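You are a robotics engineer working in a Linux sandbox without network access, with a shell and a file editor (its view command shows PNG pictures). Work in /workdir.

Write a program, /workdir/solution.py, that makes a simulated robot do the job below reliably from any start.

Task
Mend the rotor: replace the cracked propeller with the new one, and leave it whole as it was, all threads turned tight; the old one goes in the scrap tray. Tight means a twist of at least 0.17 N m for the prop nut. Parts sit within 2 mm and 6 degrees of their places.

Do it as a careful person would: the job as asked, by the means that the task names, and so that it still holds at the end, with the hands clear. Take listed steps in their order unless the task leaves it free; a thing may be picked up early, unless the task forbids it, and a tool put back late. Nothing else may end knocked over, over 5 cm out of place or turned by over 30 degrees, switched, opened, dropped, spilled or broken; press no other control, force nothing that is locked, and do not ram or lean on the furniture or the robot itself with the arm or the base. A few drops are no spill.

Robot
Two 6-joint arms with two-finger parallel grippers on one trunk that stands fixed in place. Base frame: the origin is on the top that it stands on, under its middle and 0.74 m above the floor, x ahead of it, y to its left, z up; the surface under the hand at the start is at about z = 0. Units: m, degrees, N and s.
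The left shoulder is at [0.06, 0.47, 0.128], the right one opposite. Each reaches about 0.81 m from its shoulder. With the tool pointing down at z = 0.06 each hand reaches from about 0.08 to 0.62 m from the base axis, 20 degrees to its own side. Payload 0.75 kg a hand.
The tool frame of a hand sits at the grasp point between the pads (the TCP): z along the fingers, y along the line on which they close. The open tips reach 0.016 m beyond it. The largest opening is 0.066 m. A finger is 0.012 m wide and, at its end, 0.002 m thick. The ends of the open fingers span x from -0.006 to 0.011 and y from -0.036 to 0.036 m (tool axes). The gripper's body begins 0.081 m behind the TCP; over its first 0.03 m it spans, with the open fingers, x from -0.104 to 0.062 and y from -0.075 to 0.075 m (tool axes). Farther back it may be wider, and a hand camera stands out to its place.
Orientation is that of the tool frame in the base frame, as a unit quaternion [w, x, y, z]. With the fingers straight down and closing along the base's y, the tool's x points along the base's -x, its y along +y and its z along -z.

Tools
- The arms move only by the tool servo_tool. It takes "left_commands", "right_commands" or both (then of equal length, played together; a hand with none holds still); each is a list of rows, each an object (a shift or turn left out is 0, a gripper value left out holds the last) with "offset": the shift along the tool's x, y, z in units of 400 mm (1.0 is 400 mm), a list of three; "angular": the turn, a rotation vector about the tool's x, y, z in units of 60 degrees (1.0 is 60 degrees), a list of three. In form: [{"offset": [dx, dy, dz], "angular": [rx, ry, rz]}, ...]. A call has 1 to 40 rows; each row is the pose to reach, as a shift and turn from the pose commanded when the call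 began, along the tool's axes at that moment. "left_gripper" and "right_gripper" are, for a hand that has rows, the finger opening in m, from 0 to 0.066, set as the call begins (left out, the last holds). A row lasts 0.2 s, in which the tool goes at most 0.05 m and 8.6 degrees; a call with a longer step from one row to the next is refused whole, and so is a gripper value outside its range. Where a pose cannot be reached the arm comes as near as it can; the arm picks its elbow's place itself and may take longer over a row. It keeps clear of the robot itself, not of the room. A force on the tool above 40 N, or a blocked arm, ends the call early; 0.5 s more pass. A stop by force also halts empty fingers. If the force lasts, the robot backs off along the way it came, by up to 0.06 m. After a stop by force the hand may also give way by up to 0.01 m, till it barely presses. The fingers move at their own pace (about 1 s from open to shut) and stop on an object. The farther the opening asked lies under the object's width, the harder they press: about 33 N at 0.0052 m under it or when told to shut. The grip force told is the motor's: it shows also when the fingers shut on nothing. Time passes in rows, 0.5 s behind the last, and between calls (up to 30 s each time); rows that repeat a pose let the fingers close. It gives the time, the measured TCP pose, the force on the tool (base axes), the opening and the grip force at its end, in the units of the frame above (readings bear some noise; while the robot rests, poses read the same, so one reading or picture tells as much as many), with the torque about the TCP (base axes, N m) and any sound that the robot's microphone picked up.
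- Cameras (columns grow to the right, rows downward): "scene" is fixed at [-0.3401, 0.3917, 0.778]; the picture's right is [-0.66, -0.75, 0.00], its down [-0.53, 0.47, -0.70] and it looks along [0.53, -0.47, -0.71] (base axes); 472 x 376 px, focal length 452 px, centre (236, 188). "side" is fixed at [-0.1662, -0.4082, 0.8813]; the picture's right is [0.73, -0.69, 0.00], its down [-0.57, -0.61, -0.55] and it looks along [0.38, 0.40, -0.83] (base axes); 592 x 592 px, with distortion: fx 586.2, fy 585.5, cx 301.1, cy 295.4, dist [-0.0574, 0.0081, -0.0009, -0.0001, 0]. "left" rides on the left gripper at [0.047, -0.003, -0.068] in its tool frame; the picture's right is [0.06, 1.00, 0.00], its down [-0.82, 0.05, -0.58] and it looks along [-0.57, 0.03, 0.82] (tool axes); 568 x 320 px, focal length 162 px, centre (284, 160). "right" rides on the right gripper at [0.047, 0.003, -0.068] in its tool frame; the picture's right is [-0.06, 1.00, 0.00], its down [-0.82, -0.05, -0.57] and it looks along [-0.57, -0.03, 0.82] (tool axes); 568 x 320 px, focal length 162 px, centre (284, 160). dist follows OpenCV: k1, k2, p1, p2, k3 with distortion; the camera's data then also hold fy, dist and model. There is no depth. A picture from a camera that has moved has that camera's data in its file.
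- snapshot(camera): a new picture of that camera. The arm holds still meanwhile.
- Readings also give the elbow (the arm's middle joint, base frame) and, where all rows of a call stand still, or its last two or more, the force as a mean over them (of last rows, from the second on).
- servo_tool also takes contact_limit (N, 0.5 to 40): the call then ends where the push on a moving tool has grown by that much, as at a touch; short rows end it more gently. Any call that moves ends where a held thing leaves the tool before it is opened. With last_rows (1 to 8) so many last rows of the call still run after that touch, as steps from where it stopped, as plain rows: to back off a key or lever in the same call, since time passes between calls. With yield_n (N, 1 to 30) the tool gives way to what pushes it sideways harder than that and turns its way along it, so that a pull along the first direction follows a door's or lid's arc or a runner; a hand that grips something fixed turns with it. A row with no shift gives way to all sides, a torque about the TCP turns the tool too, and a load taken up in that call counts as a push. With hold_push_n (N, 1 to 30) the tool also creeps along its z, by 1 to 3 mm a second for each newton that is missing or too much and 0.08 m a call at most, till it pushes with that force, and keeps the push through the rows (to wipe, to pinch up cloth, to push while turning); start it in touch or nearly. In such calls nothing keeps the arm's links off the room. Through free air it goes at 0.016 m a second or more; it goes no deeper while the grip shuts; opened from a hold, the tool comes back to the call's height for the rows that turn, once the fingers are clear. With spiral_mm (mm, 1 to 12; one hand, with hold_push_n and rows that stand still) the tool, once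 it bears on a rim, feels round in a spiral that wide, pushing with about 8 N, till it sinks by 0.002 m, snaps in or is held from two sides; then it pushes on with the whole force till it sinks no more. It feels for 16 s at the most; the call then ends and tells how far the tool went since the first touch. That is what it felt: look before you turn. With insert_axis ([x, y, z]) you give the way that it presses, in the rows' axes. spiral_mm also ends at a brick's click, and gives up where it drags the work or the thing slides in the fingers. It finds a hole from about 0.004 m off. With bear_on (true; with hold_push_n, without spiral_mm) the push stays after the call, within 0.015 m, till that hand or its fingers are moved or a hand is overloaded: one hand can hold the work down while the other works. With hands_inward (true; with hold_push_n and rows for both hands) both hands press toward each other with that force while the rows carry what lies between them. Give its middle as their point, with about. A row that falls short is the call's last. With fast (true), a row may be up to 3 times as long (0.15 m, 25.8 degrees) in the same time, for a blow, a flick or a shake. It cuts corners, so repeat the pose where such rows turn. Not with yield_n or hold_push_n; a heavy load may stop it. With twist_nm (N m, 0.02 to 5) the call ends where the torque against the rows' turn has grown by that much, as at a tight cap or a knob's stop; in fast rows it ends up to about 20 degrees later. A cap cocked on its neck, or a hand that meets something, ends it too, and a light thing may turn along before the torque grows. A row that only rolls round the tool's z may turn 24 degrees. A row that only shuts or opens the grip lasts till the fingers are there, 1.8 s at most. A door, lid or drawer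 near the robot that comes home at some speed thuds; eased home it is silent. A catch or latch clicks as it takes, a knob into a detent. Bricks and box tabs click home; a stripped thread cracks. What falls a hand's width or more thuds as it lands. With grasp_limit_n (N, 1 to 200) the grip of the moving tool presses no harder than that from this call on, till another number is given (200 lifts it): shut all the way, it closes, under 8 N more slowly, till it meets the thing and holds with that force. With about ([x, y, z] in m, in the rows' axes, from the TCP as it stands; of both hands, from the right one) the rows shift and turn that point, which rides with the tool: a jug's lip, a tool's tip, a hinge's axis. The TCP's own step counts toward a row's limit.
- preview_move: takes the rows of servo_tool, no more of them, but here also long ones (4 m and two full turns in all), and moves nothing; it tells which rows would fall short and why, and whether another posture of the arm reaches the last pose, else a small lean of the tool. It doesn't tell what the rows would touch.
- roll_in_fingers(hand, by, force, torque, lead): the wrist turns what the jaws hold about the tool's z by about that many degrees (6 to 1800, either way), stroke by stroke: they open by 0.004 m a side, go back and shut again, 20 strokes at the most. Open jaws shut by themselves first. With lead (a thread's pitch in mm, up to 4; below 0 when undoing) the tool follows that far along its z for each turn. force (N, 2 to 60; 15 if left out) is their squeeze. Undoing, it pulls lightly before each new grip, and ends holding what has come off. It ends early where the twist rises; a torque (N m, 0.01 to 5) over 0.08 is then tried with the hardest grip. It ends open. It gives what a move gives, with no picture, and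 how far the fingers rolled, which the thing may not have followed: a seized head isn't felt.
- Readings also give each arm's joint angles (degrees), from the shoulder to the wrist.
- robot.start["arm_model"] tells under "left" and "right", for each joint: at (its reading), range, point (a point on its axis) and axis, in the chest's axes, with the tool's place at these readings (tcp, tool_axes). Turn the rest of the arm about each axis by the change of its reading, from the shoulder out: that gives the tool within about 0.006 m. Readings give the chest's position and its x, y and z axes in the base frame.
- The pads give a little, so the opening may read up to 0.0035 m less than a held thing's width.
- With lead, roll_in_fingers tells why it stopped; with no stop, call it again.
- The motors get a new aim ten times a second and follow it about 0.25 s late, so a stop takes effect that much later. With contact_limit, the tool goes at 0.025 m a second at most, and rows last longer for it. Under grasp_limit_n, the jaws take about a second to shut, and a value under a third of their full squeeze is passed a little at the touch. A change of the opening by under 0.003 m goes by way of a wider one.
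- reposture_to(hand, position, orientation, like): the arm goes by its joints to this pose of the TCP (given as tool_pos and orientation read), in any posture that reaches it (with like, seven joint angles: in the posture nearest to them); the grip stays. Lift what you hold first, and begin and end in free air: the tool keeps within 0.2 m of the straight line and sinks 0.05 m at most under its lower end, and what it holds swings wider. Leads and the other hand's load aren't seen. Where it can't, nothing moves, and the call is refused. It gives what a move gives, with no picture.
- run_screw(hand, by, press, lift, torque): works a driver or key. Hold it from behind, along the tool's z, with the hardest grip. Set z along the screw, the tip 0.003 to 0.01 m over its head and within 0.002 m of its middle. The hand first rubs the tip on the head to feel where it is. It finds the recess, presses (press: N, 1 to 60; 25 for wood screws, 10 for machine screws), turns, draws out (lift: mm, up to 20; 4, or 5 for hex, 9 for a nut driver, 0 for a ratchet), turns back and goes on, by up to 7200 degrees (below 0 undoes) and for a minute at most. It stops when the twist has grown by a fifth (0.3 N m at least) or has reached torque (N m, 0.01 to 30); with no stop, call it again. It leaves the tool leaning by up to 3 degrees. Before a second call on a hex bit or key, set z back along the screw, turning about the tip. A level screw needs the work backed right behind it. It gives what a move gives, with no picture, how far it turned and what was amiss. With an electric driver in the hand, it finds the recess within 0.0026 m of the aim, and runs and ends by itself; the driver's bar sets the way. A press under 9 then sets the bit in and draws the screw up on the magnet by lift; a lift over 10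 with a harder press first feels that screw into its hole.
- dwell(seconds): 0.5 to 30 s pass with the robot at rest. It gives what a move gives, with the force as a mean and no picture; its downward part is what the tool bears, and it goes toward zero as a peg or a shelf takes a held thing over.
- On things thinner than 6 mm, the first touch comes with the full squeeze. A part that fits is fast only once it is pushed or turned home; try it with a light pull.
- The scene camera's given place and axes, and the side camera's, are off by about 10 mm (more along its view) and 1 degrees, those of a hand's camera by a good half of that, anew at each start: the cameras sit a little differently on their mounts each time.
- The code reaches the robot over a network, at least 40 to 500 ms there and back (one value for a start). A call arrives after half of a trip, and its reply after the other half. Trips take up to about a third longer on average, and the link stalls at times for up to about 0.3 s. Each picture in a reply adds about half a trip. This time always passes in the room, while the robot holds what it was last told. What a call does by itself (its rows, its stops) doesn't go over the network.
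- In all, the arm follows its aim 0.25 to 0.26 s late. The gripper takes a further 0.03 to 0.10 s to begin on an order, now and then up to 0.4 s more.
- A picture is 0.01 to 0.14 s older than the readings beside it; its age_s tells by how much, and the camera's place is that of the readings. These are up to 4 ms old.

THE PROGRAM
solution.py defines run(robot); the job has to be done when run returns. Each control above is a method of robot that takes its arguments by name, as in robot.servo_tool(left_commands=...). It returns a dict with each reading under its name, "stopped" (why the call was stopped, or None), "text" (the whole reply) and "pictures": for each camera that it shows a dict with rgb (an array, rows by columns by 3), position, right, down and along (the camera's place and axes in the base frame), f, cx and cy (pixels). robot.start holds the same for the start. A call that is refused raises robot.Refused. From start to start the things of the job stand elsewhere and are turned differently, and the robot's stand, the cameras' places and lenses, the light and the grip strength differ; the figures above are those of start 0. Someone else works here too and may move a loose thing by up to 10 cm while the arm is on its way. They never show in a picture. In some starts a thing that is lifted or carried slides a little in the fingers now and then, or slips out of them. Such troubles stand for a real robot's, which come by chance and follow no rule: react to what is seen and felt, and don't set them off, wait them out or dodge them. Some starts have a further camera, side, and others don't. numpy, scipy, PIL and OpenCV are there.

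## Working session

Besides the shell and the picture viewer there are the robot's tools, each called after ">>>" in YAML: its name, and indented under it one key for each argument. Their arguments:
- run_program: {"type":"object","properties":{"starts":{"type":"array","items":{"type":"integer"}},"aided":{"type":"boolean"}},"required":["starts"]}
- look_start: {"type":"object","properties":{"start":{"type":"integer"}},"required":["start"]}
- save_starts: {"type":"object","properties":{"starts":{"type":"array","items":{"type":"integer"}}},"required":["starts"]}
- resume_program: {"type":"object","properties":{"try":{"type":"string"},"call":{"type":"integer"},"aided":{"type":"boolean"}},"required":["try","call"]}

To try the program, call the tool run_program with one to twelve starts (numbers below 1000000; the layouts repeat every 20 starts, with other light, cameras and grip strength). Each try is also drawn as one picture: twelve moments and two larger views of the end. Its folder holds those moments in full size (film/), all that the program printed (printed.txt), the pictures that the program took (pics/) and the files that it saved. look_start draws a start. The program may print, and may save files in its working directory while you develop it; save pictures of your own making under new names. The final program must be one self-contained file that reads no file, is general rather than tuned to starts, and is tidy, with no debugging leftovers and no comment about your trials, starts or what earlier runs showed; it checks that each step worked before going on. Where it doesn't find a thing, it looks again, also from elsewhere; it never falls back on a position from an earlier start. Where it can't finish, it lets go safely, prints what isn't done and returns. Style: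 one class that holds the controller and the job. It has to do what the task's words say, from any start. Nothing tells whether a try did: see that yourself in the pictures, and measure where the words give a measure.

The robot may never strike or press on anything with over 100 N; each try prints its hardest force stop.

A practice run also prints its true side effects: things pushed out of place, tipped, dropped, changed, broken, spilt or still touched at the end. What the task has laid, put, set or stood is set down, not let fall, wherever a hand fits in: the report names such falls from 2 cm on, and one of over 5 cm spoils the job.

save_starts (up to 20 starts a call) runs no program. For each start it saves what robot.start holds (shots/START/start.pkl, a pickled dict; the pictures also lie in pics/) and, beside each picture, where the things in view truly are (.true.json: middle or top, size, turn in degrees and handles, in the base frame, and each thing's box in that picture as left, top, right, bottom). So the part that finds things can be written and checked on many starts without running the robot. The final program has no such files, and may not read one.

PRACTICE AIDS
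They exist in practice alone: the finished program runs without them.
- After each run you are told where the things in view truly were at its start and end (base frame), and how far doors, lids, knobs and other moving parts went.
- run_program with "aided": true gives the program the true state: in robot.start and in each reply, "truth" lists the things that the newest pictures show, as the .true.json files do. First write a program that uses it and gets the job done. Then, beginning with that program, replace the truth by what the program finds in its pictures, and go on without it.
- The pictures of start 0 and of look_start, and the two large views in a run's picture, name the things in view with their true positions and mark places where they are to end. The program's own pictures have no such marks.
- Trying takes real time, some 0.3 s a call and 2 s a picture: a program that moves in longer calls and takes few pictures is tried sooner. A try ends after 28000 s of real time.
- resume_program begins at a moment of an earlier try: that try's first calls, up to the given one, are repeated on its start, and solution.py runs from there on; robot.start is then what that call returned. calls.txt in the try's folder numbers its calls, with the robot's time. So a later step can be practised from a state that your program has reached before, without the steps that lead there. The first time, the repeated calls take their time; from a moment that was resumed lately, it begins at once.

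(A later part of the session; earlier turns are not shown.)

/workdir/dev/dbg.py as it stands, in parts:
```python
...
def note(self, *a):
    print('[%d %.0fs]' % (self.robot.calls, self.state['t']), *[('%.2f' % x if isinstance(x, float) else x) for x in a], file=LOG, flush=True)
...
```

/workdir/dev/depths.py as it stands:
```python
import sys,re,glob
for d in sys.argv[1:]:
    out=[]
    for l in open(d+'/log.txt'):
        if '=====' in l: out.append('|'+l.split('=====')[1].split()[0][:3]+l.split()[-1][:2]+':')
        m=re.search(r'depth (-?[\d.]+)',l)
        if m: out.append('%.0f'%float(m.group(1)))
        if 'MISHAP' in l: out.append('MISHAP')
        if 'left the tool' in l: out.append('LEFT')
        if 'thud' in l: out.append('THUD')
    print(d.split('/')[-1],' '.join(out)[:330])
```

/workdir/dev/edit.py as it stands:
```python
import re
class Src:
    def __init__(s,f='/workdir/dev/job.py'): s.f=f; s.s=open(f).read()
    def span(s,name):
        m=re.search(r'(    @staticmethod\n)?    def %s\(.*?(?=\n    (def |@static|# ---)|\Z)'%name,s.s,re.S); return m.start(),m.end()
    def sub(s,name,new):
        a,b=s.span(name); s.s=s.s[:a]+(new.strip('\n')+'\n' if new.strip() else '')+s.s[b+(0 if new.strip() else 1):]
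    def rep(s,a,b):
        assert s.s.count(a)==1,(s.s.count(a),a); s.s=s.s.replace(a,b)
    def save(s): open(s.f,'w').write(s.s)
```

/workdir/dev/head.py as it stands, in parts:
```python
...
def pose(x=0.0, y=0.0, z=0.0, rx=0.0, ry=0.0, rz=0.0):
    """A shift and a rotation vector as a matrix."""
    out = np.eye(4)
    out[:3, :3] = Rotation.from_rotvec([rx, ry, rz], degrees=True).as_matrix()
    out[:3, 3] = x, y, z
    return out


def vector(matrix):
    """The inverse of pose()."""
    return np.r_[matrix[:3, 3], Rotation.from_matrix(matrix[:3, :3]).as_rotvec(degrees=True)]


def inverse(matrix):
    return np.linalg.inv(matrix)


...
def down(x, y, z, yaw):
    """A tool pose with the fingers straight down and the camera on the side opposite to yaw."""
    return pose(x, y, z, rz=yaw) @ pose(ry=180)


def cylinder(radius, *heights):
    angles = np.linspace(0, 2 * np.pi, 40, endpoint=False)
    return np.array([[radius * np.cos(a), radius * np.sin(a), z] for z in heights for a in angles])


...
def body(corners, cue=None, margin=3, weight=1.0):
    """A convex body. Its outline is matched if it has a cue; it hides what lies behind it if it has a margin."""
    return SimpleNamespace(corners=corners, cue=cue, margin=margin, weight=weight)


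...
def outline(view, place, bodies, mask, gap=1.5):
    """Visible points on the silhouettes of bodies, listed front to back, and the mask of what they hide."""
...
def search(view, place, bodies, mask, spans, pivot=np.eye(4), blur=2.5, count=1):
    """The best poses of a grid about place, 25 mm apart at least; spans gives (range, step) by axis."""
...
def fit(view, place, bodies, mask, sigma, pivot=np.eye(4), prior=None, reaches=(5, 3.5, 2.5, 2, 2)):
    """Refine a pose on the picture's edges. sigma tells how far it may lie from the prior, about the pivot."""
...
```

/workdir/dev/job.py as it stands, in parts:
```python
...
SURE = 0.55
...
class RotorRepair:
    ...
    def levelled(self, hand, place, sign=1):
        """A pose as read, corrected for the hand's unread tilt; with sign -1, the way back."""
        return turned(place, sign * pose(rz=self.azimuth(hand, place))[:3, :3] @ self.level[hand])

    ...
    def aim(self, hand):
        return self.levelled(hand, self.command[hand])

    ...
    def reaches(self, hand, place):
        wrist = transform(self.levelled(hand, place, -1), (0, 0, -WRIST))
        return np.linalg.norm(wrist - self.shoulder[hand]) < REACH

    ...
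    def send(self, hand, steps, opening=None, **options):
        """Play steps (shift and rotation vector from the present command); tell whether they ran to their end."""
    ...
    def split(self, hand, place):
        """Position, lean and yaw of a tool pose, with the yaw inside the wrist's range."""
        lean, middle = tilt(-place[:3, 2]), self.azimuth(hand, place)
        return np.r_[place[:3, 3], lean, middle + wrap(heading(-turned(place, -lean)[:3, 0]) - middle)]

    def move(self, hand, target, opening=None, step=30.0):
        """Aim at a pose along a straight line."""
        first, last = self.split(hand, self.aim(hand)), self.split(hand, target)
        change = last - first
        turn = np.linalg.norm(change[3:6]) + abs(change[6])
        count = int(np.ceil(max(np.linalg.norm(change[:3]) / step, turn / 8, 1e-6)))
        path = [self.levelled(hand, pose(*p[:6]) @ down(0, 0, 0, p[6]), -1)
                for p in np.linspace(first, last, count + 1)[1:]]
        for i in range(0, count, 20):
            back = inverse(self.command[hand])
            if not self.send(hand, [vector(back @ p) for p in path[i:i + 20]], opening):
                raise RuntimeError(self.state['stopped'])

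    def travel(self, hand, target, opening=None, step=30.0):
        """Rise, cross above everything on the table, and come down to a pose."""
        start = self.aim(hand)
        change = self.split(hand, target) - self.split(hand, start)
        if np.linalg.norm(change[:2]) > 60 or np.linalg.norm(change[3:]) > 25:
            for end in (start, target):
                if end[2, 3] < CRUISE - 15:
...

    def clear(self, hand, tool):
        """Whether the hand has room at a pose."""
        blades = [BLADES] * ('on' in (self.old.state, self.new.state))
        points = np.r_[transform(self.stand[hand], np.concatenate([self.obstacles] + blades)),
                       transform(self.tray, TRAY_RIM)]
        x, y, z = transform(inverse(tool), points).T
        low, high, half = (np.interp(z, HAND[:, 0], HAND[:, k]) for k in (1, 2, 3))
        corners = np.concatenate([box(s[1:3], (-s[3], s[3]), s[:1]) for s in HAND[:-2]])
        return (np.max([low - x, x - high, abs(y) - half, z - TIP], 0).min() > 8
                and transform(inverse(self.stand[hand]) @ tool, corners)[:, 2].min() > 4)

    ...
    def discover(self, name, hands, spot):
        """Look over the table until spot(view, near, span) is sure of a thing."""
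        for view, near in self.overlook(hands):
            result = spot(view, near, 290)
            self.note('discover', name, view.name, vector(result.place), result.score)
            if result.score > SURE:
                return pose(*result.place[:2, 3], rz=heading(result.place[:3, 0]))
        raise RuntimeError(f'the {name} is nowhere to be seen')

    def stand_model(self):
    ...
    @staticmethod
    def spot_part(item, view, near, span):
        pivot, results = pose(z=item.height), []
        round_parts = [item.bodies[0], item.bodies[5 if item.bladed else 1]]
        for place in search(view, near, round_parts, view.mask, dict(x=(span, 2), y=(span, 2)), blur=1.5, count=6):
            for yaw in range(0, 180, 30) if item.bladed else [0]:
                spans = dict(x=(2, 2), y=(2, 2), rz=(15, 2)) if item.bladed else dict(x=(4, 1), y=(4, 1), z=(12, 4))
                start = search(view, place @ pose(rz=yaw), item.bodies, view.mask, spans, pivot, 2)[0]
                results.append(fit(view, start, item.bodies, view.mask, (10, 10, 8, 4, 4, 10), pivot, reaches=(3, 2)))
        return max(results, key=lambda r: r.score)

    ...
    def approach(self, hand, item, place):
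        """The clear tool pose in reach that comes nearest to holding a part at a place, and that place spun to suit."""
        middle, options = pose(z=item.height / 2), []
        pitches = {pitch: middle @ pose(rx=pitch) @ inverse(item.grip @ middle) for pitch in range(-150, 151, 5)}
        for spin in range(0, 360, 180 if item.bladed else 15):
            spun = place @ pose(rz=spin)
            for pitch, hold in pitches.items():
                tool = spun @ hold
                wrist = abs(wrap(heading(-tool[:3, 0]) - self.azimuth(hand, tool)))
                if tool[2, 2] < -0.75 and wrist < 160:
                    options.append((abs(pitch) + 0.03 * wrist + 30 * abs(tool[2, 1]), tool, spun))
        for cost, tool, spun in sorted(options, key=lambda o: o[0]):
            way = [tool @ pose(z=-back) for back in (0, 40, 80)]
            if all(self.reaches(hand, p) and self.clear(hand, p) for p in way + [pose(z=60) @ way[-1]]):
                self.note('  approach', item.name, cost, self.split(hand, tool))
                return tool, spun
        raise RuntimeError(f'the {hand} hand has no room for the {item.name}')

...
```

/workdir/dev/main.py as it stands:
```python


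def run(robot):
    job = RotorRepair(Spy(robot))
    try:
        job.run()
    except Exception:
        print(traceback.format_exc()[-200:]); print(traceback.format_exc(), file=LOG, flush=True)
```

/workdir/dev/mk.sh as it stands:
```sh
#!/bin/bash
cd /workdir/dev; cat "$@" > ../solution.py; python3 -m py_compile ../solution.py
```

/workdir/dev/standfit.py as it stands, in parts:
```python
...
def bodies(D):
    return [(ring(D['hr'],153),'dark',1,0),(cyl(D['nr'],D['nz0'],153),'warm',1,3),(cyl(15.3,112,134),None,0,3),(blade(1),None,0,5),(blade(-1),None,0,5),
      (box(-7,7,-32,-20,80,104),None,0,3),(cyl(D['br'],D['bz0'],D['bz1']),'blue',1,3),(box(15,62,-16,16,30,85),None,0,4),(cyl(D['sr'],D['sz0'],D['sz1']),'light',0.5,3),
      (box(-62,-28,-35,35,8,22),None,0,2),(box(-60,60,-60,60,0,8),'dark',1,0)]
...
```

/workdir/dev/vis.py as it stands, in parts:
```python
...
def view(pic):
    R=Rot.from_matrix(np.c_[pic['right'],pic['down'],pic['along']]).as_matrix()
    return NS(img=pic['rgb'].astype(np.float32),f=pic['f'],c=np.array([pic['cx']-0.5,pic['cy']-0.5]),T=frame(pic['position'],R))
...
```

```bash
cd /workdir; for s in 101 105 104; do echo "--- $s"; sed -n '/INJECT/,$p' runs/022_start$s/log.txt | grep -E "INJECT|MISHAP|spot |sweep|in tray|part |UNSET" | cut -c1-190 | sed 's/\[[0-9. ]*\] true/true/' | head -26; done
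```

```text
--- 101
[75 136s] INJECT remnut [348.3  71.7 179.5]
[76 137s] MISHAP the prop nut has slipped out of the fingers [ 348.5    71.7   179.9   -88.41 -156.31    0.69] true(239,123,17 y-134 t109)
[106 165s] INJECT remwas [218.9   3.8 168.2]
[107 166s] MISHAP the prop washer has slipped out of the fingers [ 218.4     3.9   168.4  -106.56 -143.53   -1.67] true(153,1,10 y-174 t160)
[139 196s] INJECT scrcra [272.9  96.3 174.3]
[140 198s] MISHAP the cracked propeller has slipped out of the fingers [ 272.3    97.4   174.3  -123.64 -129.71    0.18] true(349,135,19 y-59 t19)
[153 210s] in tray v024 [279.82 224.61   4.49  -1.2   -1.23  92.86] 0.24 [ 115.46  -31.31   17.31 -164.43  -33.67    9.81] true(349,135,19 y-59 t19)
[155 213s] spot cracked propeller v025 [350.18 138.57   7.96   9.    -6.5   33.38] 0.65 true(349,135,19 y-59 t19)
[158 217s] part cracked propeller v026 [ 352.6   138.62   11.92   18.98   15.14 -145.76] 0.66 true(349,135,19 y-59 t19)
[160 218s] part cracked propeller v027 [ 352.17  138.56   11.87   18.97   14.34 -146.04] 0.71 true(349,135,19 y-59 t19)
[204 266s] in tray v038 [302.79 255.07   2.32  -1.27   0.6   91.6 ] 0.93 [ 139.38    2.65   12.78 -140.58    7.3    10.81] true(300,254,11 y-1 t0)
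[204 266s] ===== fit_part new propeller
[211 277s] spot new propeller v040 [ 223.71 -312.12    2.77    2.22  -17.96   30.05] 0.93 true(215,-311,12 y-57 t21)
[214 283s] part new propeller v041 [ 224.35 -304.76    8.07    5.26  -22.02   30.99] 0.91 true(215,-311,12 y-57 t21)
[216 284s] part new propeller v042 [ 220.67 -303.95    8.32    6.13  -21.23   31.64] 0.87 true(215,-311,12 y-57 t21)
[239 307s] INJECT fitnew [ 197.3 -278.5  192.4]
[240 308s] MISHAP the new propeller has slipped out of the fingers [ 197.4  -276.2   192.7  -139.73   78.45  -14.93] true(186,-284,7 y-60 t0)
[240 308s] ===== fit_part new propeller
[249 318s] spot new propeller v046 [ 186.75 -281.64    0.21    1.61   -0.44   25.46] 0.84 true(186,-284,7 y-60 t0)
[252 323s] part new propeller v047 [ 190.97 -283.6    -0.82    1.6    -1.59   28.92] 0.98 true(186,-284,7 y-60 t0)
[254 324s] part new propeller v048 [ 189.92 -283.08    0.62    1.29   -0.9    29.55] 0.96 true(186,-284,7 y-60 t0)
[285 360s] ===== fit_part prop washer
[292 372s] spot prop washer v057 [148.04  -9.14 -10.65  -0.06   0.5    0.04] 0.93 true(148,-2,5 y108 t180)
[295 378s] part prop washer v058 [150.24  -0.07  -4.75   0.01  -0.02  89.98] 0.99 true(148,-2,5 y108 t180)
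[297 379s] part prop washer v059 [150.95   0.3   -2.7    0.04  -0.02 104.97] 0.96 true(148,-2,5 y108 t180)
[337 419s] spot prop nut v066 [495.04  49.11  12.63  -0.61   0.37  -0.01] 0.55 true(221,158,15 y-101 t90)
--- 105
[78 132s] INJECT remnut [131.5 -96.4 182.5]
[79 133s] MISHAP the prop nut has slipped out of the fingers [130.9  -96.8  182.5  176.25 -34.87   0.49] true(-119,-94,10 y-37 t177)
[109 163s] INJECT remwas [240.1 -55.  181.1]
[110 164s] MISHAP the prop washer has slipped out of the fingers [240.4  -55.4  180.9  -96.36 152.     0.61] true(171,-372,8 y-15 t12)
[141 200s] INJECT scrcra [240.9 129.4 198.7]
[142 202s] MISHAP the cracked propeller has slipped out of the fingers [241.   129.7  198.4  123.45 125.4   -5.13] true(236,138,29 y-88 t20)
[147 205s] in tray v022 [231.42 210.67   7.01   0.96  -2.19   4.23] 0.32 [ -19.41 -136.13   11.98  -35.32  143.38   16.27] true(236,138,28 y-88 t17)
[149 208s] spot cracked propeller v023 [238.96 138.82  15.34   5.6   -9.49   2.41] 0.81 true(236,138,28 y-88 t17)
[149 208s] MISHAP the left hand has no room for the cracked propeller [237.   147.2  384.7   91.16 151.53  -3.54] true(236,138,28 y-88 t17)
[153 213s] in tray v024 [231.67 212.74   8.83   1.23  -0.53   3.52] 0.30 [ -17.45 -137.6    12.8   -30.24  142.04   18.73] true(236,138,28 y-88 t17)
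[155 215s] spot cracked propeller v025 [239.02 136.54  10.87   2.16  -9.8    1.68] 0.66 true(236,138,28 y-88 t17)
[158 219s] part cracked propeller v026 [ 237.9   140.11   22.59   23.11   10.35 -176.05] 0.80 true(236,138,28 y-88 t17)
[160 220s] part cracked propeller v027 [ 237.68  139.84   22.81   23.05   10.07 -176.01] 0.75 true(236,138,28 y-88 t17)
[201 263s] in tray v038 [257.47 219.21   3.84  -1.22   1.06  90.68] 0.92 [ 142.36   -1.45   12.1  -137.64   -0.82   11.65] true(256,219,11 y-1 t0)
[201 263s] ===== fit_part new propeller
[208 274s] spot new propeller v040 [ 309.51 -190.71    1.59    2.09    2.79   38.53] 0.89 true(312,-189,7 y-53 t2)
[211 279s] part new propeller v041 [ 310.36 -189.83    1.37    2.72    2.61   37.86] 0.97 true(312,-189,7 y-53 t2)
[213 280s] part new propeller v042 [ 311.32 -190.59    2.22    2.43    1.74   37.5 ] 0.97 true(312,-189,7 y-53 t2)
[228 296s] INJECT fitnew [ 294.3 -194.4  174.7]
[229 297s] MISHAP the new propeller has slipped out of the fingers [ 293.7  -194.8   174.8  -160.94   79.12    4.16] true(299,-193,7 y-55 t2)
[229 297s] ===== fit_part new propeller
[238 306s] spot new propeller v046 [ 297.44 -195.9    -1.1     2.52    3.72   38.22] 0.81 true(299,-193,7 y-55 t2)
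[241 311s] part new propeller v047 [ 297.69 -193.59    2.01    2.62    2.43   36.51] 0.95 true(299,-193,7 y-55 t2)
[243 313s] part new propeller v048 [ 298.46 -194.58    2.25    2.55    1.3    36.17] 0.95 true(299,-193,7 y-55 t2)
[277 350s] ===== fit_part prop washer
[281 354s] spot prop washer v057 [230.82 -47.93   8.32   0.11   0.15  -0.39] 0.40 true(171,-373,5 y-15 t0)
--- 104
[85 144s] INJECT remnut [276.4  48.8 181.4]
[86 145s] MISHAP the prop nut has slipped out of the fingers [276.3   48.7  181.6  -93.36 153.82  -0.82] true(347,21,26 y171 t74)
[114 176s] INJECT remwas [222.   55.7 164.8]
[115 177s] MISHAP the prop washer has slipped out of the fingers [ 221.2    55.7   164.8  -114.23 -137.49    0.31] true(224,57,5 y-112 t0)
[145 208s] INJECT scrcra [318.5 141.5 175.4]
[146 209s] MISHAP the cracked propeller has slipped out of the fingers [ 318.2   142.3   175.3  -126.14 -126.53    0.1 ] true(406,145,16 y-67 t13)
[159 222s] in tray v024 [329.79 332.65  -0.7    2.73  -0.12  30.7 ] 0.20 [ 49.   -94.05   1.29 -92.66 147.15  13.87] true(406,145,16 y-67 t14)
[161 225s] spot cracked propeller v025 [407.93 145.71   8.5    6.11  -4.27  21.99] 0.61 true(406,145,16 y-67 t14)
[164 229s] part cracked propeller v026 [ 406.2   146.66    8.8    15.3    11.66 -156.02] 0.60 true(406,145,16 y-67 t14)
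[169 239s] part cracked propeller v027 [407.79 148.3   11.57   8.09 -10.99  23.  ] 0.61 true(406,145,16 y-67 t14)
[214 296s] in tray v038 [350.89 311.9    3.78  -1.     0.36  89.31] 0.91 [ 135.57   -5.42   13.13 -144.36    0.67   11.13] true(351,314,11 y179 t0)
[214 296s] ===== fit_part new propeller
[221 309s] spot new propeller v040 [ 259.91 -279.01    3.27   -3.38   -5.32  129.25] 0.97 true(253,-274,12 y-136 t5)
[223 311s] part new propeller v041 [ 256.81 -274.73    5.01    6.39    1.27  -49.91] 0.93 true(253,-274,12 y-136 t5)
[225 312s] part new propeller v042 [ 253.22 -273.88    4.73    5.61    1.76  -49.31] 0.88 true(253,-274,12 y-136 t5)
[245 333s] INJECT fitnew [ 220.6 -265.7  183.3]
[246 334s] MISHAP the new propeller has slipped out of the fingers [ 220.5  -265.1   184.    -54.39  149.36   15.69] true(211,-255,7 y-108 t179)
[246 334s] ===== fit_part new propeller
[255 345s] spot new propeller v046 [ 219.41 -260.06   -1.43   -7.47   -1.87  156.88] 0.89 true(212,-255,7 y-107 t180)
[258 350s] part new propeller v047 [ 214.78 -256.3    -0.68    0.29   -0.75  -21.02] 0.92 true(212,-255,7 y-107 t180)
[260 351s] part new propeller v048 [ 212.18 -256.28   -0.55   -0.56   -1.12  -20.66] 0.81 true(212,-255,7 y-107 t180)
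[305 399s] ===== fit_part prop washer
[313 412s] spot prop washer v057 [226.19  55.57 -13.19  -0.32  -0.54  -1.12] 1.00 true(224,57,5 y-112 t0)
[317 419s] part prop washer v058 [224.09  60.8   -0.91  -0.08  -0.07  60.03] 1.00 true(224,57,5 y-112 t0)
[319 421s] part prop washer v059 [223.35  60.01  -1.76  -0.11  -0.07  75.07] 1.00 true(224,57,5 y-112 t0)
[355 461s] spot prop nut v066 [338.91  11.73   9.     0.7    0.18   0.13] 0.33 true(785,-327,13 y133 t77)
```

```bash
cd /workdir; sed -n '/fit_nut/,$p' runs/022_start105/log.txt | grep -vE "settle|approach|turned" | cut -c1-170 | sed 's/\[[0-9. ]*\] true/true/' | head -50
```

```text
[317 393s] ===== fit_nut prop nut
[319 394s] stand right v067 [199.57 -44.49 140.84  -0.04   0.12   1.62] 0.84 [0.   0.66 0.   0.   0.07 0.95 0.75 0.   0.   0.83 0.   1.   0.   1.  ]
[322 397s] spot prop nut v068 [225.    35.24  -7.96   0.22   0.06   0.08] 0.54 true(-119,-94,10 y-37 t180)
[324 400s] sweep prop nut v069 [167.62  73.68   2.25  -0.84   1.14   0.1 ] 0.50 true(-119,-94,10 y-37 t180)
[326 404s] spot prop nut v070 [246.74 -44.32  -0.92  -0.68  -0.86   0.59] 0.24 true(-119,-94,10 y-37 t180)
[327 408s] rest right [ 3.1  -2.3  -3.4   0.5   1.22  0.41]
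[329 410s] sweep prop nut v071 [102.04 257.97  -4.58  -0.53  -0.53  -0.29] 0.37 true(-119,-94,10 y-37 t180)
[330 412s] rest left [ 1.9  -0.4  -3.6   0.67  1.1  -0.8 ]
[332 415s] sweep prop nut v072 [514.4  -57.24  12.92   0.06   0.56   0.19] 0.59 true(-119,-94,10 y-37 t180)
[335 419s] spot prop nut v073 [487.69 -82.61  -6.89  -0.92   2.     0.2 ] 0.50 true(-119,-94,10 y-37 t180)
[337 423s] rest right [ 3.8  -0.2  -0.8   0.75  0.93  0.42]
[339 425s] sweep prop nut v074 [ 544.57 -151.77   -5.06   -0.18    0.27   -0.01] 0.53 true(-119,-94,10 y-37 t180)
[340 428s] rest left [ 3.3  -2.7  -6.    0.43  0.83 -0.03]
[342 431s] spot prop nut v075 [ 525.16 -111.2     4.6    -0.61    0.18    0.06] 0.38 true(-119,-94,10 y-37 t180)
[344 435s] sweep prop nut v076 [154.32   5.93  -8.34   0.28   1.16   0.74] 0.51 true(-119,-94,10 y-37 t180)
[346 438s] spot prop nut v077 [228.09 -72.77   9.68  -0.77  -0.58  -0.03] 0.38 true(-119,-94,10 y-37 t180)
[347 442s] rest right [ 3.8  -1.1  -5.2   0.42  1.43  0.41]
[349 445s] sweep prop nut v078 [-119.25 -105.14    2.51    0.26    0.17   -0.16] 0.54 true(-119,-94,10 y-37 t180)
[350 448s] rest left [ 4.7  -3.1  -4.6   0.48  0.93 -0.54]
[352 452s] spot prop nut v079 [-118.56 -101.43    2.67    1.35    1.38   -3.92] 0.89 true(-119,-94,10 y-37 t180)
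[354 454s] part prop nut v080 [-118.07  -98.59   -6.91   -0.06   -0.01   30.05] 0.82 true(-119,-94,10 y-37 t180)
[356 455s] part prop nut v081 [-117.7   -98.99   -4.36   -0.11   -0.01   30.05] 0.74 true(-119,-94,10 y-37 t180)
[364 462s]   UNSETTLED right 1.7/36.8/0.8 0.5/25.4/0.4 0.5/14.5/0.3 1.1/4.0/0.3 1.0/3.2/0.2 0.8/3.2/0.6 0.8/3.1/0.7 0.8/3.1/0.7 F [ 0. -5. 29.] Tz -0.20 w 41.4 j6 -7.1
[366 465s]   seized prop nut [ 6.81 -0.64  7.56  0.61 -0.21 -0.05] F [ 5. -4.  7.] Tz 0.00 w 27.3 j6 -7.9
[371 469s] grip prop nut v082 [-0.06 -0.48  2.07 -5.83  0.32 -0.17] 0.82 [0.46 0.99] depth 14.4 true(-115,-91,26 y-37 t178)
[373 471s] grip prop nut v083 [ 0.26 -0.46  0.6  -0.45 -0.71 -0.11] 0.82 [0.5  0.97] depth 15.0 true(-116,-85,157 y-38 t178)
[375 472s] grip prop nut v084 [-0.33 -0.16  0.41  0.36  0.28  0.05] 0.82 [0.5  0.97] depth 15.4 true(-91,-78,163 y-42 t179)
[395 490s]   UNSETTLED right 289.2/-2.1/40.2 288.9/-2.5/40.2 289.0/-2.5/40.2 288.9/-2.5/40.2 288.8/-2.4/40.2 288.8/-2.4/40.2 288.6/-2.2/40.2 284.1/-2.8/62.6 284.1/-1.7/38
[395 490s]   over [-283.45  -41.62  152.52   -1.98   -1.66   23.77] true(-84,-88,164 y-43 t176)
[395 490s] MISHAP the prop nut does not come over the shaft [ -81.    -98.1   173.5  -149.32   94.02    4.01] true(-84,-88,164 y-43 t176)
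[395 490s] ===== fit_nut prop nut
[396 490s]   UNSETTLED right 0.0/-19.9/0.9 F [-1.  3. -1.] Tz 0.01 w 27.3 j6 -5.7
[399 494s] grip prop nut v085 [ 0.13  0.24 -0.42 -0.16 -0.11 -0.03] 0.81 [0.49 0.97] depth 15.0 true(-17,-212,159 y9 t178)
[401 496s] grip prop nut v086 [-0.3  -0.22  0.01 -0.62  0.56 -0.11] 0.79 [0.45 0.95] depth 15.1 true(-11,-209,47 y10 t177)
[419 512s]   UNSETTLED right 115.7/10.4/75.7 113.2/0.9/22.9 114.6/-1.3/7.5 116.9/-0.7/3.3 122.5/-0.2/5.3 130.1/0.7/5.9 130.4/1.0/6.1 125.3/0.6/6.3 125.1/0.7/6.3 125.3/1.0
[420 513s] pressed prop nut [ -39.4  -120.65   25.33   -2.07   -6.21    1.45] F [ 1. -6.  1.] Tz -0.01 w 27.3 j6 21.4
[425 518s]   UNSETTLED right 1.1/-44.9/1.0 1.0/-44.8/1.0 0.8/-44.6/1.0 1.2/-44.5/0.9 F [ 1. -2. -2.] Tz 0.01 w 45.2 j6 21.6
[429 521s] stand right v087 [208.31 -42.44 143.6    0.54  -0.06   1.22] 1.00 [0. 0. 0. 0. 0. 0. 0. 0. 0. 0. 0. 0. 0. 1.]
[432 525s] spot prop nut v088 [ -35.99 -102.02   -0.37   -2.2     1.9    -0.58] 0.14 true(-81,-51,15 y131 t90)
[434 528s] sweep prop nut v089 [ 84.22 112.68   5.18  -0.74   0.23   0.16] 0.59 true(-81,-51,15 y131 t90)
[435 530s] rest right [-171.9     7.7  -156.5     1.69   -9.49   62.06]
[437 531s] sweep prop nut v090 [416.04 259.36  -4.34  -0.39   0.1    0.56] 0.45 true(-81,-51,15 y131 t90)
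[439 534s] spot prop nut v091 [408.14 172.65  -4.55   0.     0.15   0.27] 0.33 true(-81,-51,15 y131 t90)
[440 536s] rest left [ 4.9  -2.3  -5.5   0.58  0.89  0.08]
[442 539s] sweep prop nut v092 [ 256.73 -229.28   -0.59   -0.98    3.07   -0.9 ] 0.24 true(-81,-51,15 y131 t90)
[443 542s] rest right [-171.5     8.3  -155.6     1.46   -9.57   62.38]
[445 544s] sweep prop nut v093 [ 540.05 -128.51   12.95   -0.11   -0.13   -0.01] 0.60 true(-81,-51,15 y131 t90)
[446 546s] rest left [ 4.   -3.8  -3.9   0.48  0.93 -0.03]
[448 549s] spot prop nut v094 [ 540.05 -128.51    0.      0.      0.      0.  ] 0.00 true(-81,-51,15 y131 t90)
[450 553s] sweep prop nut v095 [165.09 -33.58   0.     0.     0.     0.  ] 0.00 true(-81,-51,15 y131 t90)
```

```bash
cd /workdir/dev; python3 - <<'EOF'
from edit import Src
S=Src()
S.sub('move','''
    def move(self, hand, target, opening=None, step=30.0):
        """Aim at a pose along a straight line, bent only where it would graze the trunk."""
        first, last = self.split(hand, self.aim(hand)), self.split(hand, target)
        change, middle = last - first, (first + last) / 2
        if np.hypot(*middle[:2]) < min(160, np.hypot(*first[:2]), np.hypot(*last[:2])) - 15:
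            middle[:2] *= 185 / np.hypot(*middle[:2])
            for end in (pose(*middle[:6]) @ down(0, 0, 0, middle[6]), target):
                self.move(hand, end, opening, step)
            return
        turn = np.linalg.norm(change[3:6]) + abs(change[6])
        count = int(np.ceil(max(np.linalg.norm(change[:3]) / step, turn / 8, 1e-6)))
        path = [self.levelled(hand, pose(*p[:6]) @ down(0, 0, 0, p[6]), -1)
                for p in np.linspace(first, last, count + 1)[1:]]
        for i in range(0, count, 20):
            back = inverse(self.command[hand])
            if not self.send(hand, [vector(back @ p) for p in path[i:i + 20]], opening):
                raise RuntimeError(self.state['stopped'])
''')
S.rep('''    def clear(self, hand, tool):
        """Whether the hand has room at a pose."""''','''    def clear(self, hand, tool, margin=8.0):
        """Whether the hand has room at a pose."""''')
S.rep("0).min() > 8\n","0).min() > margin\n")
S.rep("""        for cost, tool, spun in sorted(options, key=lambda o: o[0]):
            way = [tool @ pose(z=-back) for back in (0, 40, 80)]
            if all(self.reaches(hand, p) and self.clear(hand, p) for p in way + [pose(z=60) @ way[-1]]):
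                self.note('  approach', item.name, cost, self.split(hand, tool))""","""        for margin, (cost, tool, spun) in product((8, 1, -6), sorted(options, key=lambda o: o[0])):
            way = [tool @ pose(z=-back) for back in (0, 40, 80)]
            if all(self.reaches(hand, p) and self.clear(hand, p, margin) for p in way + [pose(z=60) @ way[-1]]):
                self.note('  approach', item.name, margin, cost, self.split(hand, tool))""")
S.rep("""            if result.score > SURE:
                break
        else:
            raise RuntimeError('the stand is not where it was seen')""","""            if result.score > SURE and (result.shares > SURE).sum() > 2:
                break
        else:
            raise RuntimeError('the stand is not where it was seen')""")
S.sub('spot_part','''
    def spot_part(self, item, view, near, span):
        pivot, results = pose(z=item.height), []
        twins = [body(cylinder(40, 0, 30) + other.place[:3, 3]) for other in (self.old, self.new)
                 if item.bladed and other is not item and other.state == 'loose']
        mask = outline(view, np.eye(4), twins, view.mask).mask
        round_parts = [item.bodies[0], item.bodies[5 if item.bladed else 1]]
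        for place in search(view, near, round_parts, mask, dict(x=(span, 2), y=(span, 2)), blur=1.5, count=6):
            for yaw in range(0, 180, 30) if item.bladed else [0]:
                spans = dict(x=(2, 2), y=(2, 2), rz=(15, 2)) if item.bladed else dict(x=(4, 1), y=(4, 1), z=(12, 4))
                start = search(view, place @ pose(rz=yaw), item.bodies, mask, spans, pivot, 2)[0]
                results.append(fit(view, start, item.bodies, mask, (10, 10, 8, 4, 4, 10), pivot, reaches=(3, 2)))
        return max(results, key=lambda r: r.score)
''')
S.save()
EOF
./mk.sh head.py job.py dbg.py main.py
```

```text
(no output)
```

>>> run_program:
  starts: [200,201,202,203,204,205,206,207,208,209,210,211]
  aided: true

```text
start 200: the program ran to its end; ended at 592 s after 383 calls; force stops 0; side effects: none; picture: runs/023_start200/film.png
truly, at the start (base frame, m): new propeller middle [0.142, -0.246, 0.007], turned -161.0 degrees; prop washer middle [0.2, 0.01, 0.13], turned -90.0 degrees; prop nut middle [0.2, 0.01, 0.144], turned -90.0 degrees; cracked propeller middle [0.2, 0.01, 0.119], turned -90.0 degrees; scrap tray top [0.255, 0.26, 0.004], turned -90.0 degrees; leaflet middle [0.494, -0.093, 0.133], turned -84.0 degrees; peg board middle [0.23, -0.23, 0.008], turned -90.0 degrees; scrap tray middle [0.255, 0.26, 0.014], turned -90.0 degrees
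truly, at the end (base frame, m): new propeller middle [0.2, 0.01, 0.119], turned -90.0 degrees; prop washer middle [0.2, 0.009, 0.13], turned -106.0 degrees; prop nut middle [0.2, 0.01, 0.144], turned -6.0 degrees; cracked propeller middle [0.254, 0.261, 0.011], turned -1.0 degrees; scrap tray top [0.255, 0.26, 0.004], turned -90.0 degrees; scrap tray middle [0.255, 0.26, 0.014], turned -90.0 degrees; peg board middle [0.23, -0.23, 0.008], turned -90.0 degrees; leaflet middle [0.494, -0.093, 0.133], turned -84.0 degrees

start 201: the program ran to its end; ended at 575 s after 355 calls; force stops 0; side effects: none; picture: runs/023_start201/film.png
truly, at the start (base frame, m): new propeller middle [0.215, -0.311, 0.012], turned -57.0 degrees; prop washer middle [0.25, 0.01, 0.13], turned -90.0 degrees; prop nut middle [0.25, 0.01, 0.144], turned -90.0 degrees; cracked propeller middle [0.25, 0.01, 0.119], turned -90.0 degrees; scrap tray top [0.305, 0.26, 0.004], turned -90.0 degrees; leaflet middle [0.516, -0.077, 0.133], turned -93.0 degrees; scrap tray middle [0.305, 0.26, 0.014], turned -90.0 degrees; peg board middle [0.254, -0.269, 0.008], turned -65.0 degrees
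truly, at the end (base frame, m): new propeller middle [0.25, 0.01, 0.119], turned -90.0 degrees; prop washer middle [0.25, 0.01, 0.13], turned -107.0 degrees; prop nut middle [0.25, 0.01, 0.144], turned 142.0 degrees; cracked propeller middle [0.301, 0.254, 0.011], turned 1.0 degrees; scrap tray top [0.305, 0.26, 0.004], turned -90.0 degrees; peg board middle [0.254, -0.269, 0.008], turned -65.0 degrees; scrap tray middle [0.305, 0.26, 0.014], turned -90.0 degrees

start 202: the program ran to its end; ended at 576 s after 378 calls; force stops 0; side effects: none; picture: runs/023_start202/film.png
truly, at the start (base frame, m): new propeller middle [0.12, -0.27, 0.007], turned 61.0 degrees; prop washer middle [0.3, -0.04, 0.13], turned -90.0 degrees; prop nut middle [0.3, -0.04, 0.144], turned -90.0 degrees; cracked propeller middle [0.3, -0.04, 0.119], turned -90.0 degrees; scrap tray top [0.355, 0.21, 0.004], turned -90.0 degrees; peg board middle [0.192, -0.231, 0.008], turned -66.0 degrees; scrap tray middle [0.355, 0.21, 0.014], turned -90.0 degrees; leaflet middle [0.567, -0.2, 0.133], turned -77.0 degrees
truly, at the end (base frame, m): new propeller middle [0.3, -0.04, 0.119], turned 90.0 degrees; prop washer middle [0.3, -0.04, 0.13], turned -93.0 degrees; prop nut middle [0.3, -0.04, 0.144], turned 162.0 degrees; cracked propeller middle [0.358, 0.214, 0.011], turned -2.0 degrees; scrap tray top [0.356, 0.217, 0.004], turned -90.0 degrees; peg board middle [0.192, -0.231, 0.008], turned -66.0 degrees; scrap tray middle [0.356, 0.217, 0.014], turned -90.0 degrees; leaflet middle [0.567, -0.2, 0.133], turned -77.0 degrees

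start 203: the program ran to its end; ended at 567 s after 354 calls; force stops 0; side effects: none; picture: runs/023_start203/film.png
truly, at the start (base frame, m): new propeller middle [0.229, -0.357, 0.013], turned 68.0 degrees; prop washer middle [0.2, 0.01, 0.13], turned -90.0 degrees; prop nut middle [0.2, 0.01, 0.144], turned -90.0 degrees; cracked propeller middle [0.2, 0.01, 0.119], turned -90.0 degrees; scrap tray top [0.255, 0.26, 0.004], turned -90.0 degrees; leaflet middle [0.534, -0.101, 0.133], turned -90.0 degrees; peg board middle [0.173, -0.288, 0.008], turned -82.0 degrees; scrap tray middle [0.255, 0.26, 0.014], turned -90.0 degrees
truly, at the end (base frame, m): new propeller middle [0.2, 0.01, 0.119], turned 90.0 degrees; prop washer middle [0.2, 0.01, 0.13], turned -116.0 degrees; prop nut middle [0.2, 0.01, 0.144], turned 134.0 degrees; cracked propeller middle [0.251, 0.259, 0.011], turned -2.0 degrees; scrap tray top [0.255, 0.263, 0.004], turned -90.0 degrees; scrap tray middle [0.255, 0.263, 0.014], turned -90.0 degrees; peg board middle [0.173, -0.288, 0.008], turned -82.0 degrees

start 204: the program ran to its end; ended at 515 s after 357 calls; force stops 0; side effects: none; picture: runs/023_start204/film.png
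truly, at the start (base frame, m): new propeller middle [0.253, -0.274, 0.012], turned -136.0 degrees; prop washer middle [0.3, 0.06, 0.13], turned -90.0 degrees; prop nut middle [0.3, 0.06, 0.144], turned -90.0 degrees; cracked propeller middle [0.3, 0.06, 0.119], turned -90.0 degrees; scrap tray top [0.355, 0.31, 0.004], turned -90.0 degrees; peg board middle [0.311, -0.202, 0.008], turned -107.0 degrees; scrap tray middle [0.355, 0.31, 0.014], turned -90.0 degrees
truly, at the end (base frame, m): new propeller middle [0.3, 0.06, 0.119], turned -91.0 degrees; prop washer middle [0.3, 0.06, 0.13], turned -90.0 degrees; prop nut middle [0.3, 0.06, 0.144], turned 163.0 degrees; cracked propeller middle [0.356, 0.307, 0.011], turned 0.0 degrees; scrap tray top [0.355, 0.31, 0.004], turned -90.0 degrees; scrap tray middle [0.355, 0.31, 0.014], turned -90.0 degrees; peg board middle [0.314, -0.204, 0.008], turned -106.0 degrees

start 205: the program ran to its end; ended at 544 s after 363 calls; force stops 0; side effects: none; picture: runs/023_start205/film.png
truly, at the start (base frame, m): new propeller middle [0.312, -0.189, 0.007], turned -53.0 degrees; prop washer middle [0.2, -0.04, 0.13], turned -90.0 degrees; prop nut middle [0.2, -0.04, 0.144], turned -90.0 degrees; cracked propeller middle [0.2, -0.04, 0.119], turned -90.0 degrees; scrap tray top [0.255, 0.21, 0.004], turned -90.0 degrees; scrap tray middle [0.255, 0.21, 0.014], turned -90.0 degrees; peg board middle [0.23, -0.28, 0.008], turned -90.0 degrees; leaflet middle [0.523, -0.225, 0.133], turned -90.0 degrees
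truly, at the end (base frame, m): new propeller middle [0.2, -0.04, 0.119], turned -90.0 degrees; prop washer middle [0.2, -0.04, 0.13], turned -99.0 degrees; prop nut middle [0.2, -0.04, 0.144], turned 139.0 degrees; cracked propeller middle [0.255, 0.209, 0.011], turned 0.0 degrees; scrap tray top [0.255, 0.21, 0.004], turned -90.0 degrees; peg board middle [0.23, -0.28, 0.008], turned -90.0 degrees; scrap tray middle [0.255, 0.21, 0.014], turned -90.0 degrees; leaflet middle [0.523, -0.225, 0.133], turned -90.0 degrees

start 206: the program ran to its end; ended at 540 s after 386 calls; force stops 0; side effects: none; picture: runs/023_start206/film.png
truly, at the start (base frame, m): new propeller middle [0.228, -0.335, 0.013], turned 33.0 degrees; prop washer middle [0.25, 0.01, 0.13], turned -90.0 degrees; prop nut middle [0.25, 0.01, 0.144], turned -90.0 degrees; cracked propeller middle [0.25, 0.01, 0.119], turned -90.0 degrees; scrap tray top [0.305, 0.26, 0.004], turned -90.0 degrees; scrap tray middle [0.305, 0.26, 0.014], turned -90.0 degrees; peg board middle [0.169, -0.296, 0.008], turned -66.0 degrees; leaflet middle [0.586, -0.087, 0.133], turned -91.0 degrees
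truly, at the end (base frame, m): new propeller middle [0.25, 0.01, 0.119], turned 90.0 degrees; prop washer middle [0.25, 0.01, 0.13], turned -108.0 degrees; prop nut middle [0.25, 0.01, 0.144], turned 121.0 degrees; cracked propeller middle [0.305, 0.263, 0.011], turned -1.0 degrees; scrap tray top [0.306, 0.265, 0.004], turned -90.0 degrees; peg board middle [0.172, -0.301, 0.008], turned -67.0 degrees; scrap tray middle [0.306, 0.265, 0.014], turned -90.0 degrees

start 207: the program ran to its end; ended at 565 s after 357 calls; force stops 0; side effects: none; picture: runs/023_start207/film.png
truly, at the start (base frame, m): new propeller middle [0.158, -0.248, 0.013], turned -64.0 degrees; prop washer middle [0.2, -0.04, 0.13], turned -90.0 degrees; prop nut middle [0.2, -0.04, 0.144], turned -90.0 degrees; cracked propeller middle [0.2, -0.04, 0.119], turned -90.0 degrees; scrap tray top [0.255, 0.21, 0.004], turned -90.0 degrees; leaflet middle [0.467, -0.16, 0.133], turned -95.0 degrees; peg board middle [0.148, -0.301, 0.008], turned -106.0 degrees; scrap tray middle [0.255, 0.21, 0.014], turned -90.0 degrees
truly, at the end (base frame, m): new propeller middle [0.2, -0.04, 0.119], turned -90.0 degrees; prop washer middle [0.2, -0.04, 0.13], turned 163.0 degrees; prop nut middle [0.2, -0.04, 0.144], turned 137.0 degrees; cracked propeller middle [0.252, 0.209, 0.011], turned 2.0 degrees; scrap tray top [0.255, 0.21, 0.004], turned -90.0 degrees; peg board middle [0.154, -0.299, 0.008], turned -106.0 degrees; scrap tray middle [0.255, 0.21, 0.014], turned -90.0 degrees; leaflet middle [0.467, -0.16, 0.133], turned -95.0 degrees

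start 208: the program ran to its end; ended at 699 s after 366 calls; force stops 0; side effects: none; picture: runs/023_start208/film.png
truly, at the start (base frame, m): new propeller middle [0.228, -0.301, 0.012], turned 91.0 degrees; prop washer middle [0.25, 0.01, 0.13], turned -90.0 degrees; prop nut middle [0.25, 0.01, 0.144], turned -90.0 degrees; cracked propeller middle [0.25, 0.01, 0.119], turned -90.0 degrees; scrap tray top [0.305, 0.26, 0.004], turned -90.0 degrees; leaflet middle [0.511, -0.127, 0.133], turned -101.0 degrees; peg board middle [0.231, -0.214, 0.008], turned -84.0 degrees; scrap tray middle [0.305, 0.26, 0.014], turned -90.0 degrees
truly, at the end (base frame, m): new propeller middle [0.25, 0.01, 0.119], turned 90.0 degrees; prop washer middle [0.25, 0.01, 0.13], turned -86.0 degrees; prop nut middle [0.25, 0.01, 0.144], turned 125.0 degrees; cracked propeller middle [0.306, 0.259, 0.011], turned 1.0 degrees; scrap tray top [0.305, 0.26, 0.004], turned -90.0 degrees; scrap tray middle [0.305, 0.26, 0.014], turned -90.0 degrees; peg board middle [0.236, -0.213, 0.008], turned -83.0 degrees; leaflet middle [0.511, -0.127, 0.133], turned -101.0 degrees

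start 209: the program ran to its end; ended at 542 s after 368 calls; force stops 0; side effects: none; picture: runs/023_start209/film.png
truly, at the start (base frame, m): new propeller middle [0.177, -0.235, 0.013], turned 177.0 degrees; prop washer middle [0.2, 0.01, 0.13], turned -90.0 degrees; prop nut middle [0.2, 0.01, 0.144], turned -90.0 degrees; cracked propeller middle [0.2, 0.01, 0.119], turned -90.0 degrees; scrap tray top [0.255, 0.26, 0.004], turned -90.0 degrees; leaflet middle [0.487, -0.137, 0.133], turned -89.0 degrees; scrap tray middle [0.255, 0.26, 0.014], turned -90.0 degrees; peg board middle [0.154, -0.162, 0.008], turned -72.0 degrees
truly, at the end (base frame, m): new propeller middle [0.2, 0.01, 0.119], turned -90.0 degrees; prop washer middle [0.2, 0.01, 0.13], turned -90.0 degrees; prop nut middle [0.2, 0.01, 0.144], turned 148.0 degrees; cracked propeller middle [0.255, 0.259, 0.011], turned -2.0 degrees; scrap tray top [0.255, 0.26, 0.004], turned -90.0 degrees; scrap tray middle [0.255, 0.26, 0.014], turned -90.0 degrees; peg board middle [0.154, -0.166, 0.008], turned -72.0 degrees; leaflet middle [0.487, -0.137, 0.133], turned -89.0 degrees

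start 210: the program ran to its end; ended at 617 s after 352 calls; force stops 0; side effects: none; picture: runs/023_start210/film.png
truly, at the start (base frame, m): new propeller middle [0.233, -0.239, 0.013], turned -176.0 degrees; prop washer middle [0.3, -0.04, 0.13], turned -90.0 degrees; prop nut middle [0.3, -0.04, 0.144], turned -90.0 degrees; cracked propeller middle [0.3, -0.04, 0.119], turned -90.0 degrees; scrap tray top [0.355, 0.21, 0.004], turned -90.0 degrees; peg board middle [0.279, -0.205, 0.008], turned -95.0 degrees; scrap tray middle [0.355, 0.21, 0.014], turned -90.0 degrees; leaflet middle [0.586, -0.113, 0.133], turned -79.0 degrees
truly, at the end (base frame, m): new propeller middle [0.3, -0.04, 0.119], turned -90.0 degrees; prop washer middle [0.3, -0.04, 0.13], turned -89.0 degrees; prop nut middle [0.3, -0.04, 0.144], turned 152.0 degrees; cracked propeller middle [0.357, 0.225, 0.011], turned 1.0 degrees; scrap tray top [0.354, 0.218, 0.004], turned -90.0 degrees; scrap tray middle [0.354, 0.218, 0.014], turned -90.0 degrees; peg board middle [0.279, -0.198, 0.008], turned -95.0 degrees

start 211: the program ran to its end; ended at 565 s after 337 calls; force stops 0; side effects: none; picture: runs/023_start211/film.png
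truly, at the start (base frame, m): new propeller middle [0.148, -0.304, 0.007], turned 148.0 degrees; prop washer middle [0.25, 0.01, 0.13], turned -90.0 degrees; prop nut middle [0.25, 0.01, 0.144], turned -90.0 degrees; cracked propeller middle [0.25, 0.01, 0.119], turned -90.0 degrees; scrap tray top [0.305, 0.26, 0.004], turned -90.0 degrees; peg board middle [0.28, -0.23, 0.008], turned -90.0 degrees; leaflet middle [0.514, -0.09, 0.133], turned -101.0 degrees; scrap tray middle [0.305, 0.26, 0.014], turned -90.0 degrees
truly, at the end (base frame, m): new propeller middle [0.25, 0.01, 0.119], turned -90.0 degrees; prop washer middle [0.25, 0.01, 0.13], turned -93.0 degrees; prop nut middle [0.25, 0.01, 0.144], turned 136.0 degrees; cracked propeller middle [0.306, 0.261, 0.011], turned -1.0 degrees; scrap tray top [0.305, 0.26, 0.004], turned -90.0 degrees; scrap tray middle [0.305, 0.26, 0.014], turned -90.0 degrees; peg board middle [0.28, -0.23, 0.008], turned -90.0 degrees
```

```bash
cd /workdir; python3 dev/depths.py runs/023_start*; for d in runs/023_start*; do echo "--- $d"; grep -E "MISHAP|TEXT|STOP|UNSETTLED|SPIRAL|twists" $d/log.txt | grep -v "torque grew" | cut -c1-200 | head -12; done
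```

```text
023_start200 |remnu: 13 13 |remwa: 8 8 8 |scrpr: 13 9 9 9 9 9 9 9 |fitpr: 12 12 12 13 13 |fitwa: 8 8 8 |fitnu: MISHAP |fitnu: 15 14 16
023_start201 |remnu: 15 15 |remwa: 7 7 7 |scrpr: 12 13 12 13 13 13 13 13 |fitpr: 10 10 10 10 10 |fitwa: 7 7 6 |fitnu: 17 17 17
023_start202 |remnu: 14 14 |remwa: 7 7 7 |scrpr: 12 12 12 12 12 12 12 |fitpr: 13 13 13 13 13 |fitwa: 7 7 7 |fitnu: 17 17 18
023_start203 |remnu: 14 14 |remwa: 8 8 8 |scrpr: 13 13 13 13 13 13 13 13 13 |fitpr: 12 12 12 12 13 |fitwa: 8 8 8 |fitnu: 18 18 18
023_start204 |remnu: 13 13 |remwa: 6 6 6 |scrpr: 11 11 11 11 11 9 9 9 |fitpr: 13 12 12 13 12 |fitwa: 6 5 6 |fitnu: 16 16 16
023_start205 |remnu: 12 12 |remwa: 9 8 8 |scrpr: 12 13 13 13 13 13 13 |fitpr: 14 14 13 14 14 |fitwa: 8 8 8 |fitnu: 18 18 18
023_start206 |remnu: 14 14 |remwa: MISHAP |remwa: MISHAP |remwa: 6 6 6 |scrpr: 11 11 11 11 11 12 12 12 |fitpr: 12 12 12 13 13 |fitwa: 6 3 3 |fitnu: 16 16 16
023_start207 |remnu: 14 14 |remwa: 8 8 8 |scrpr: 12 13 13 13 13 13 13 13 |fitpr: 12 12 12 12 12 |fitwa: 8 7 8 |fitnu: 17 17 18
023_start208 |remnu: 12 12 |remwa: 9 9 8 |scrpr: 13 13 13 13 13 13 13 13 |fitpr: 13 13 13 13 13 |fitwa: 8 8 9 |fitnu: MISHAP |fitnu: 13 13 13
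023_start209 |remnu: 14 14 |remwa: 9 9 9 |scrpr: 13 7 7 7 7 7 7 7 |fitpr: 14 13 13 14 14 |fitwa: 8 8 8 |fitnu: 18 18 18
023_start210 |remnu: 13 13 |remwa: 9 9 9 |scrpr: 12 12 12 12 12 12 12 12 |fitpr: 13 13 13 13 13 |fitwa: 9 9 9 |fitnu: 18 18 18
023_start211 |remnu: 15 15 |remwa: 8 8 8 |scrpr: 13 13 13 13 13 13 13 13 13 |fitpr: 12 12 12 12 12 |fitwa: 8 8 8 |fitnu: 18 18 18
--- runs/023_start200
[271 396s] MISHAP the prop nut has moved [304.4  130.6   55.7  109.19 142.83  -0.44] true(248,174,10 y144 t0)
[374 580s]   twists [0.27 0.31 0.33 0.32] true(200,10,144 y-6 t0)
--- runs/023_start201
[345 561s]   twists [0.2  0.13 0.22 0.35 0.32 0.37] true(250,10,144 y142 t0)
--- runs/023_start202
[368 564s]   twists [0.17 0.23 0.23 0.29 0.29 0.33 0.34 0.37] true(300,-40,144 y162 t0)
--- runs/023_start203
[344 554s]   twists [0.19 0.18 0.26 0.29 0.3  0.26 0.37 0.38 0.33] true(200,10,144 y134 t0)
--- runs/023_start204
[347 503s]   twists [0.24 0.28 0.28 0.35 0.36 0.36] true(300,60,144 y163 t0)
--- runs/023_start205
[354 533s]   twists [0.31 0.32 0.35] true(200,-40,144 y139 t0)
--- runs/023_start206
[102 167s] MISHAP the fingers do not close on the prop washer [ 250.3     2.4   152.   -100.46 -148.98   -0.61] true(250,10,130 y-91 t0)
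[121 186s] MISHAP the fingers do not close on the prop washer [243.    -1.   150.5  100.86 148.68  -0.28] true(250,10,130 y-91 t0)
[378 530s]   twists [0.2  0.23 0.23 0.29 0.29 0.26 0.21 0.16 0.18 0.27 0.28 0.4  0.35 0.33] true(250,10,144 y121 t0)
--- runs/023_start207
[349 553s]   twists [0.2  0.27 0.29 0.26 0.31 0.34 0.33] true(200,-40,144 y137 t0)
--- runs/023_start208
[251 452s] MISHAP the prop nut has moved [129.3  -50.3   88.   127.05 126.89  -0.79] true(63,-50,10 y133 t0)
   [264] TEXT left hand out of reach, approached as far as the arm can: row 7 (row 7: the arm is stretched; short by 0.005 m and 3.0 degrees)
[356 682s]   twists [0.23 0.24 0.27 0.33 0.33 0.39] true(250,10,144 y125 t0)
--- runs/023_start209
[360 532s]   twists [0.14 0.19 0.23 0.27 0.27 0.35 0.33 0.29 0.24 0.13 0.27 0.35 0.34 0.32] true(200,10,144 y148 t0)
--- runs/023_start210
[342 601s]   twists [0.26 0.28 0.27 0.35 0.31 0.35] true(300,-40,144 y152 t0)
--- runs/023_start211
[328 552s]   twists [0.28 0.34 0.29 0.22 0.11 0.23 0.36 0.37 0.38] true(250,10,144 y136 t0)
```

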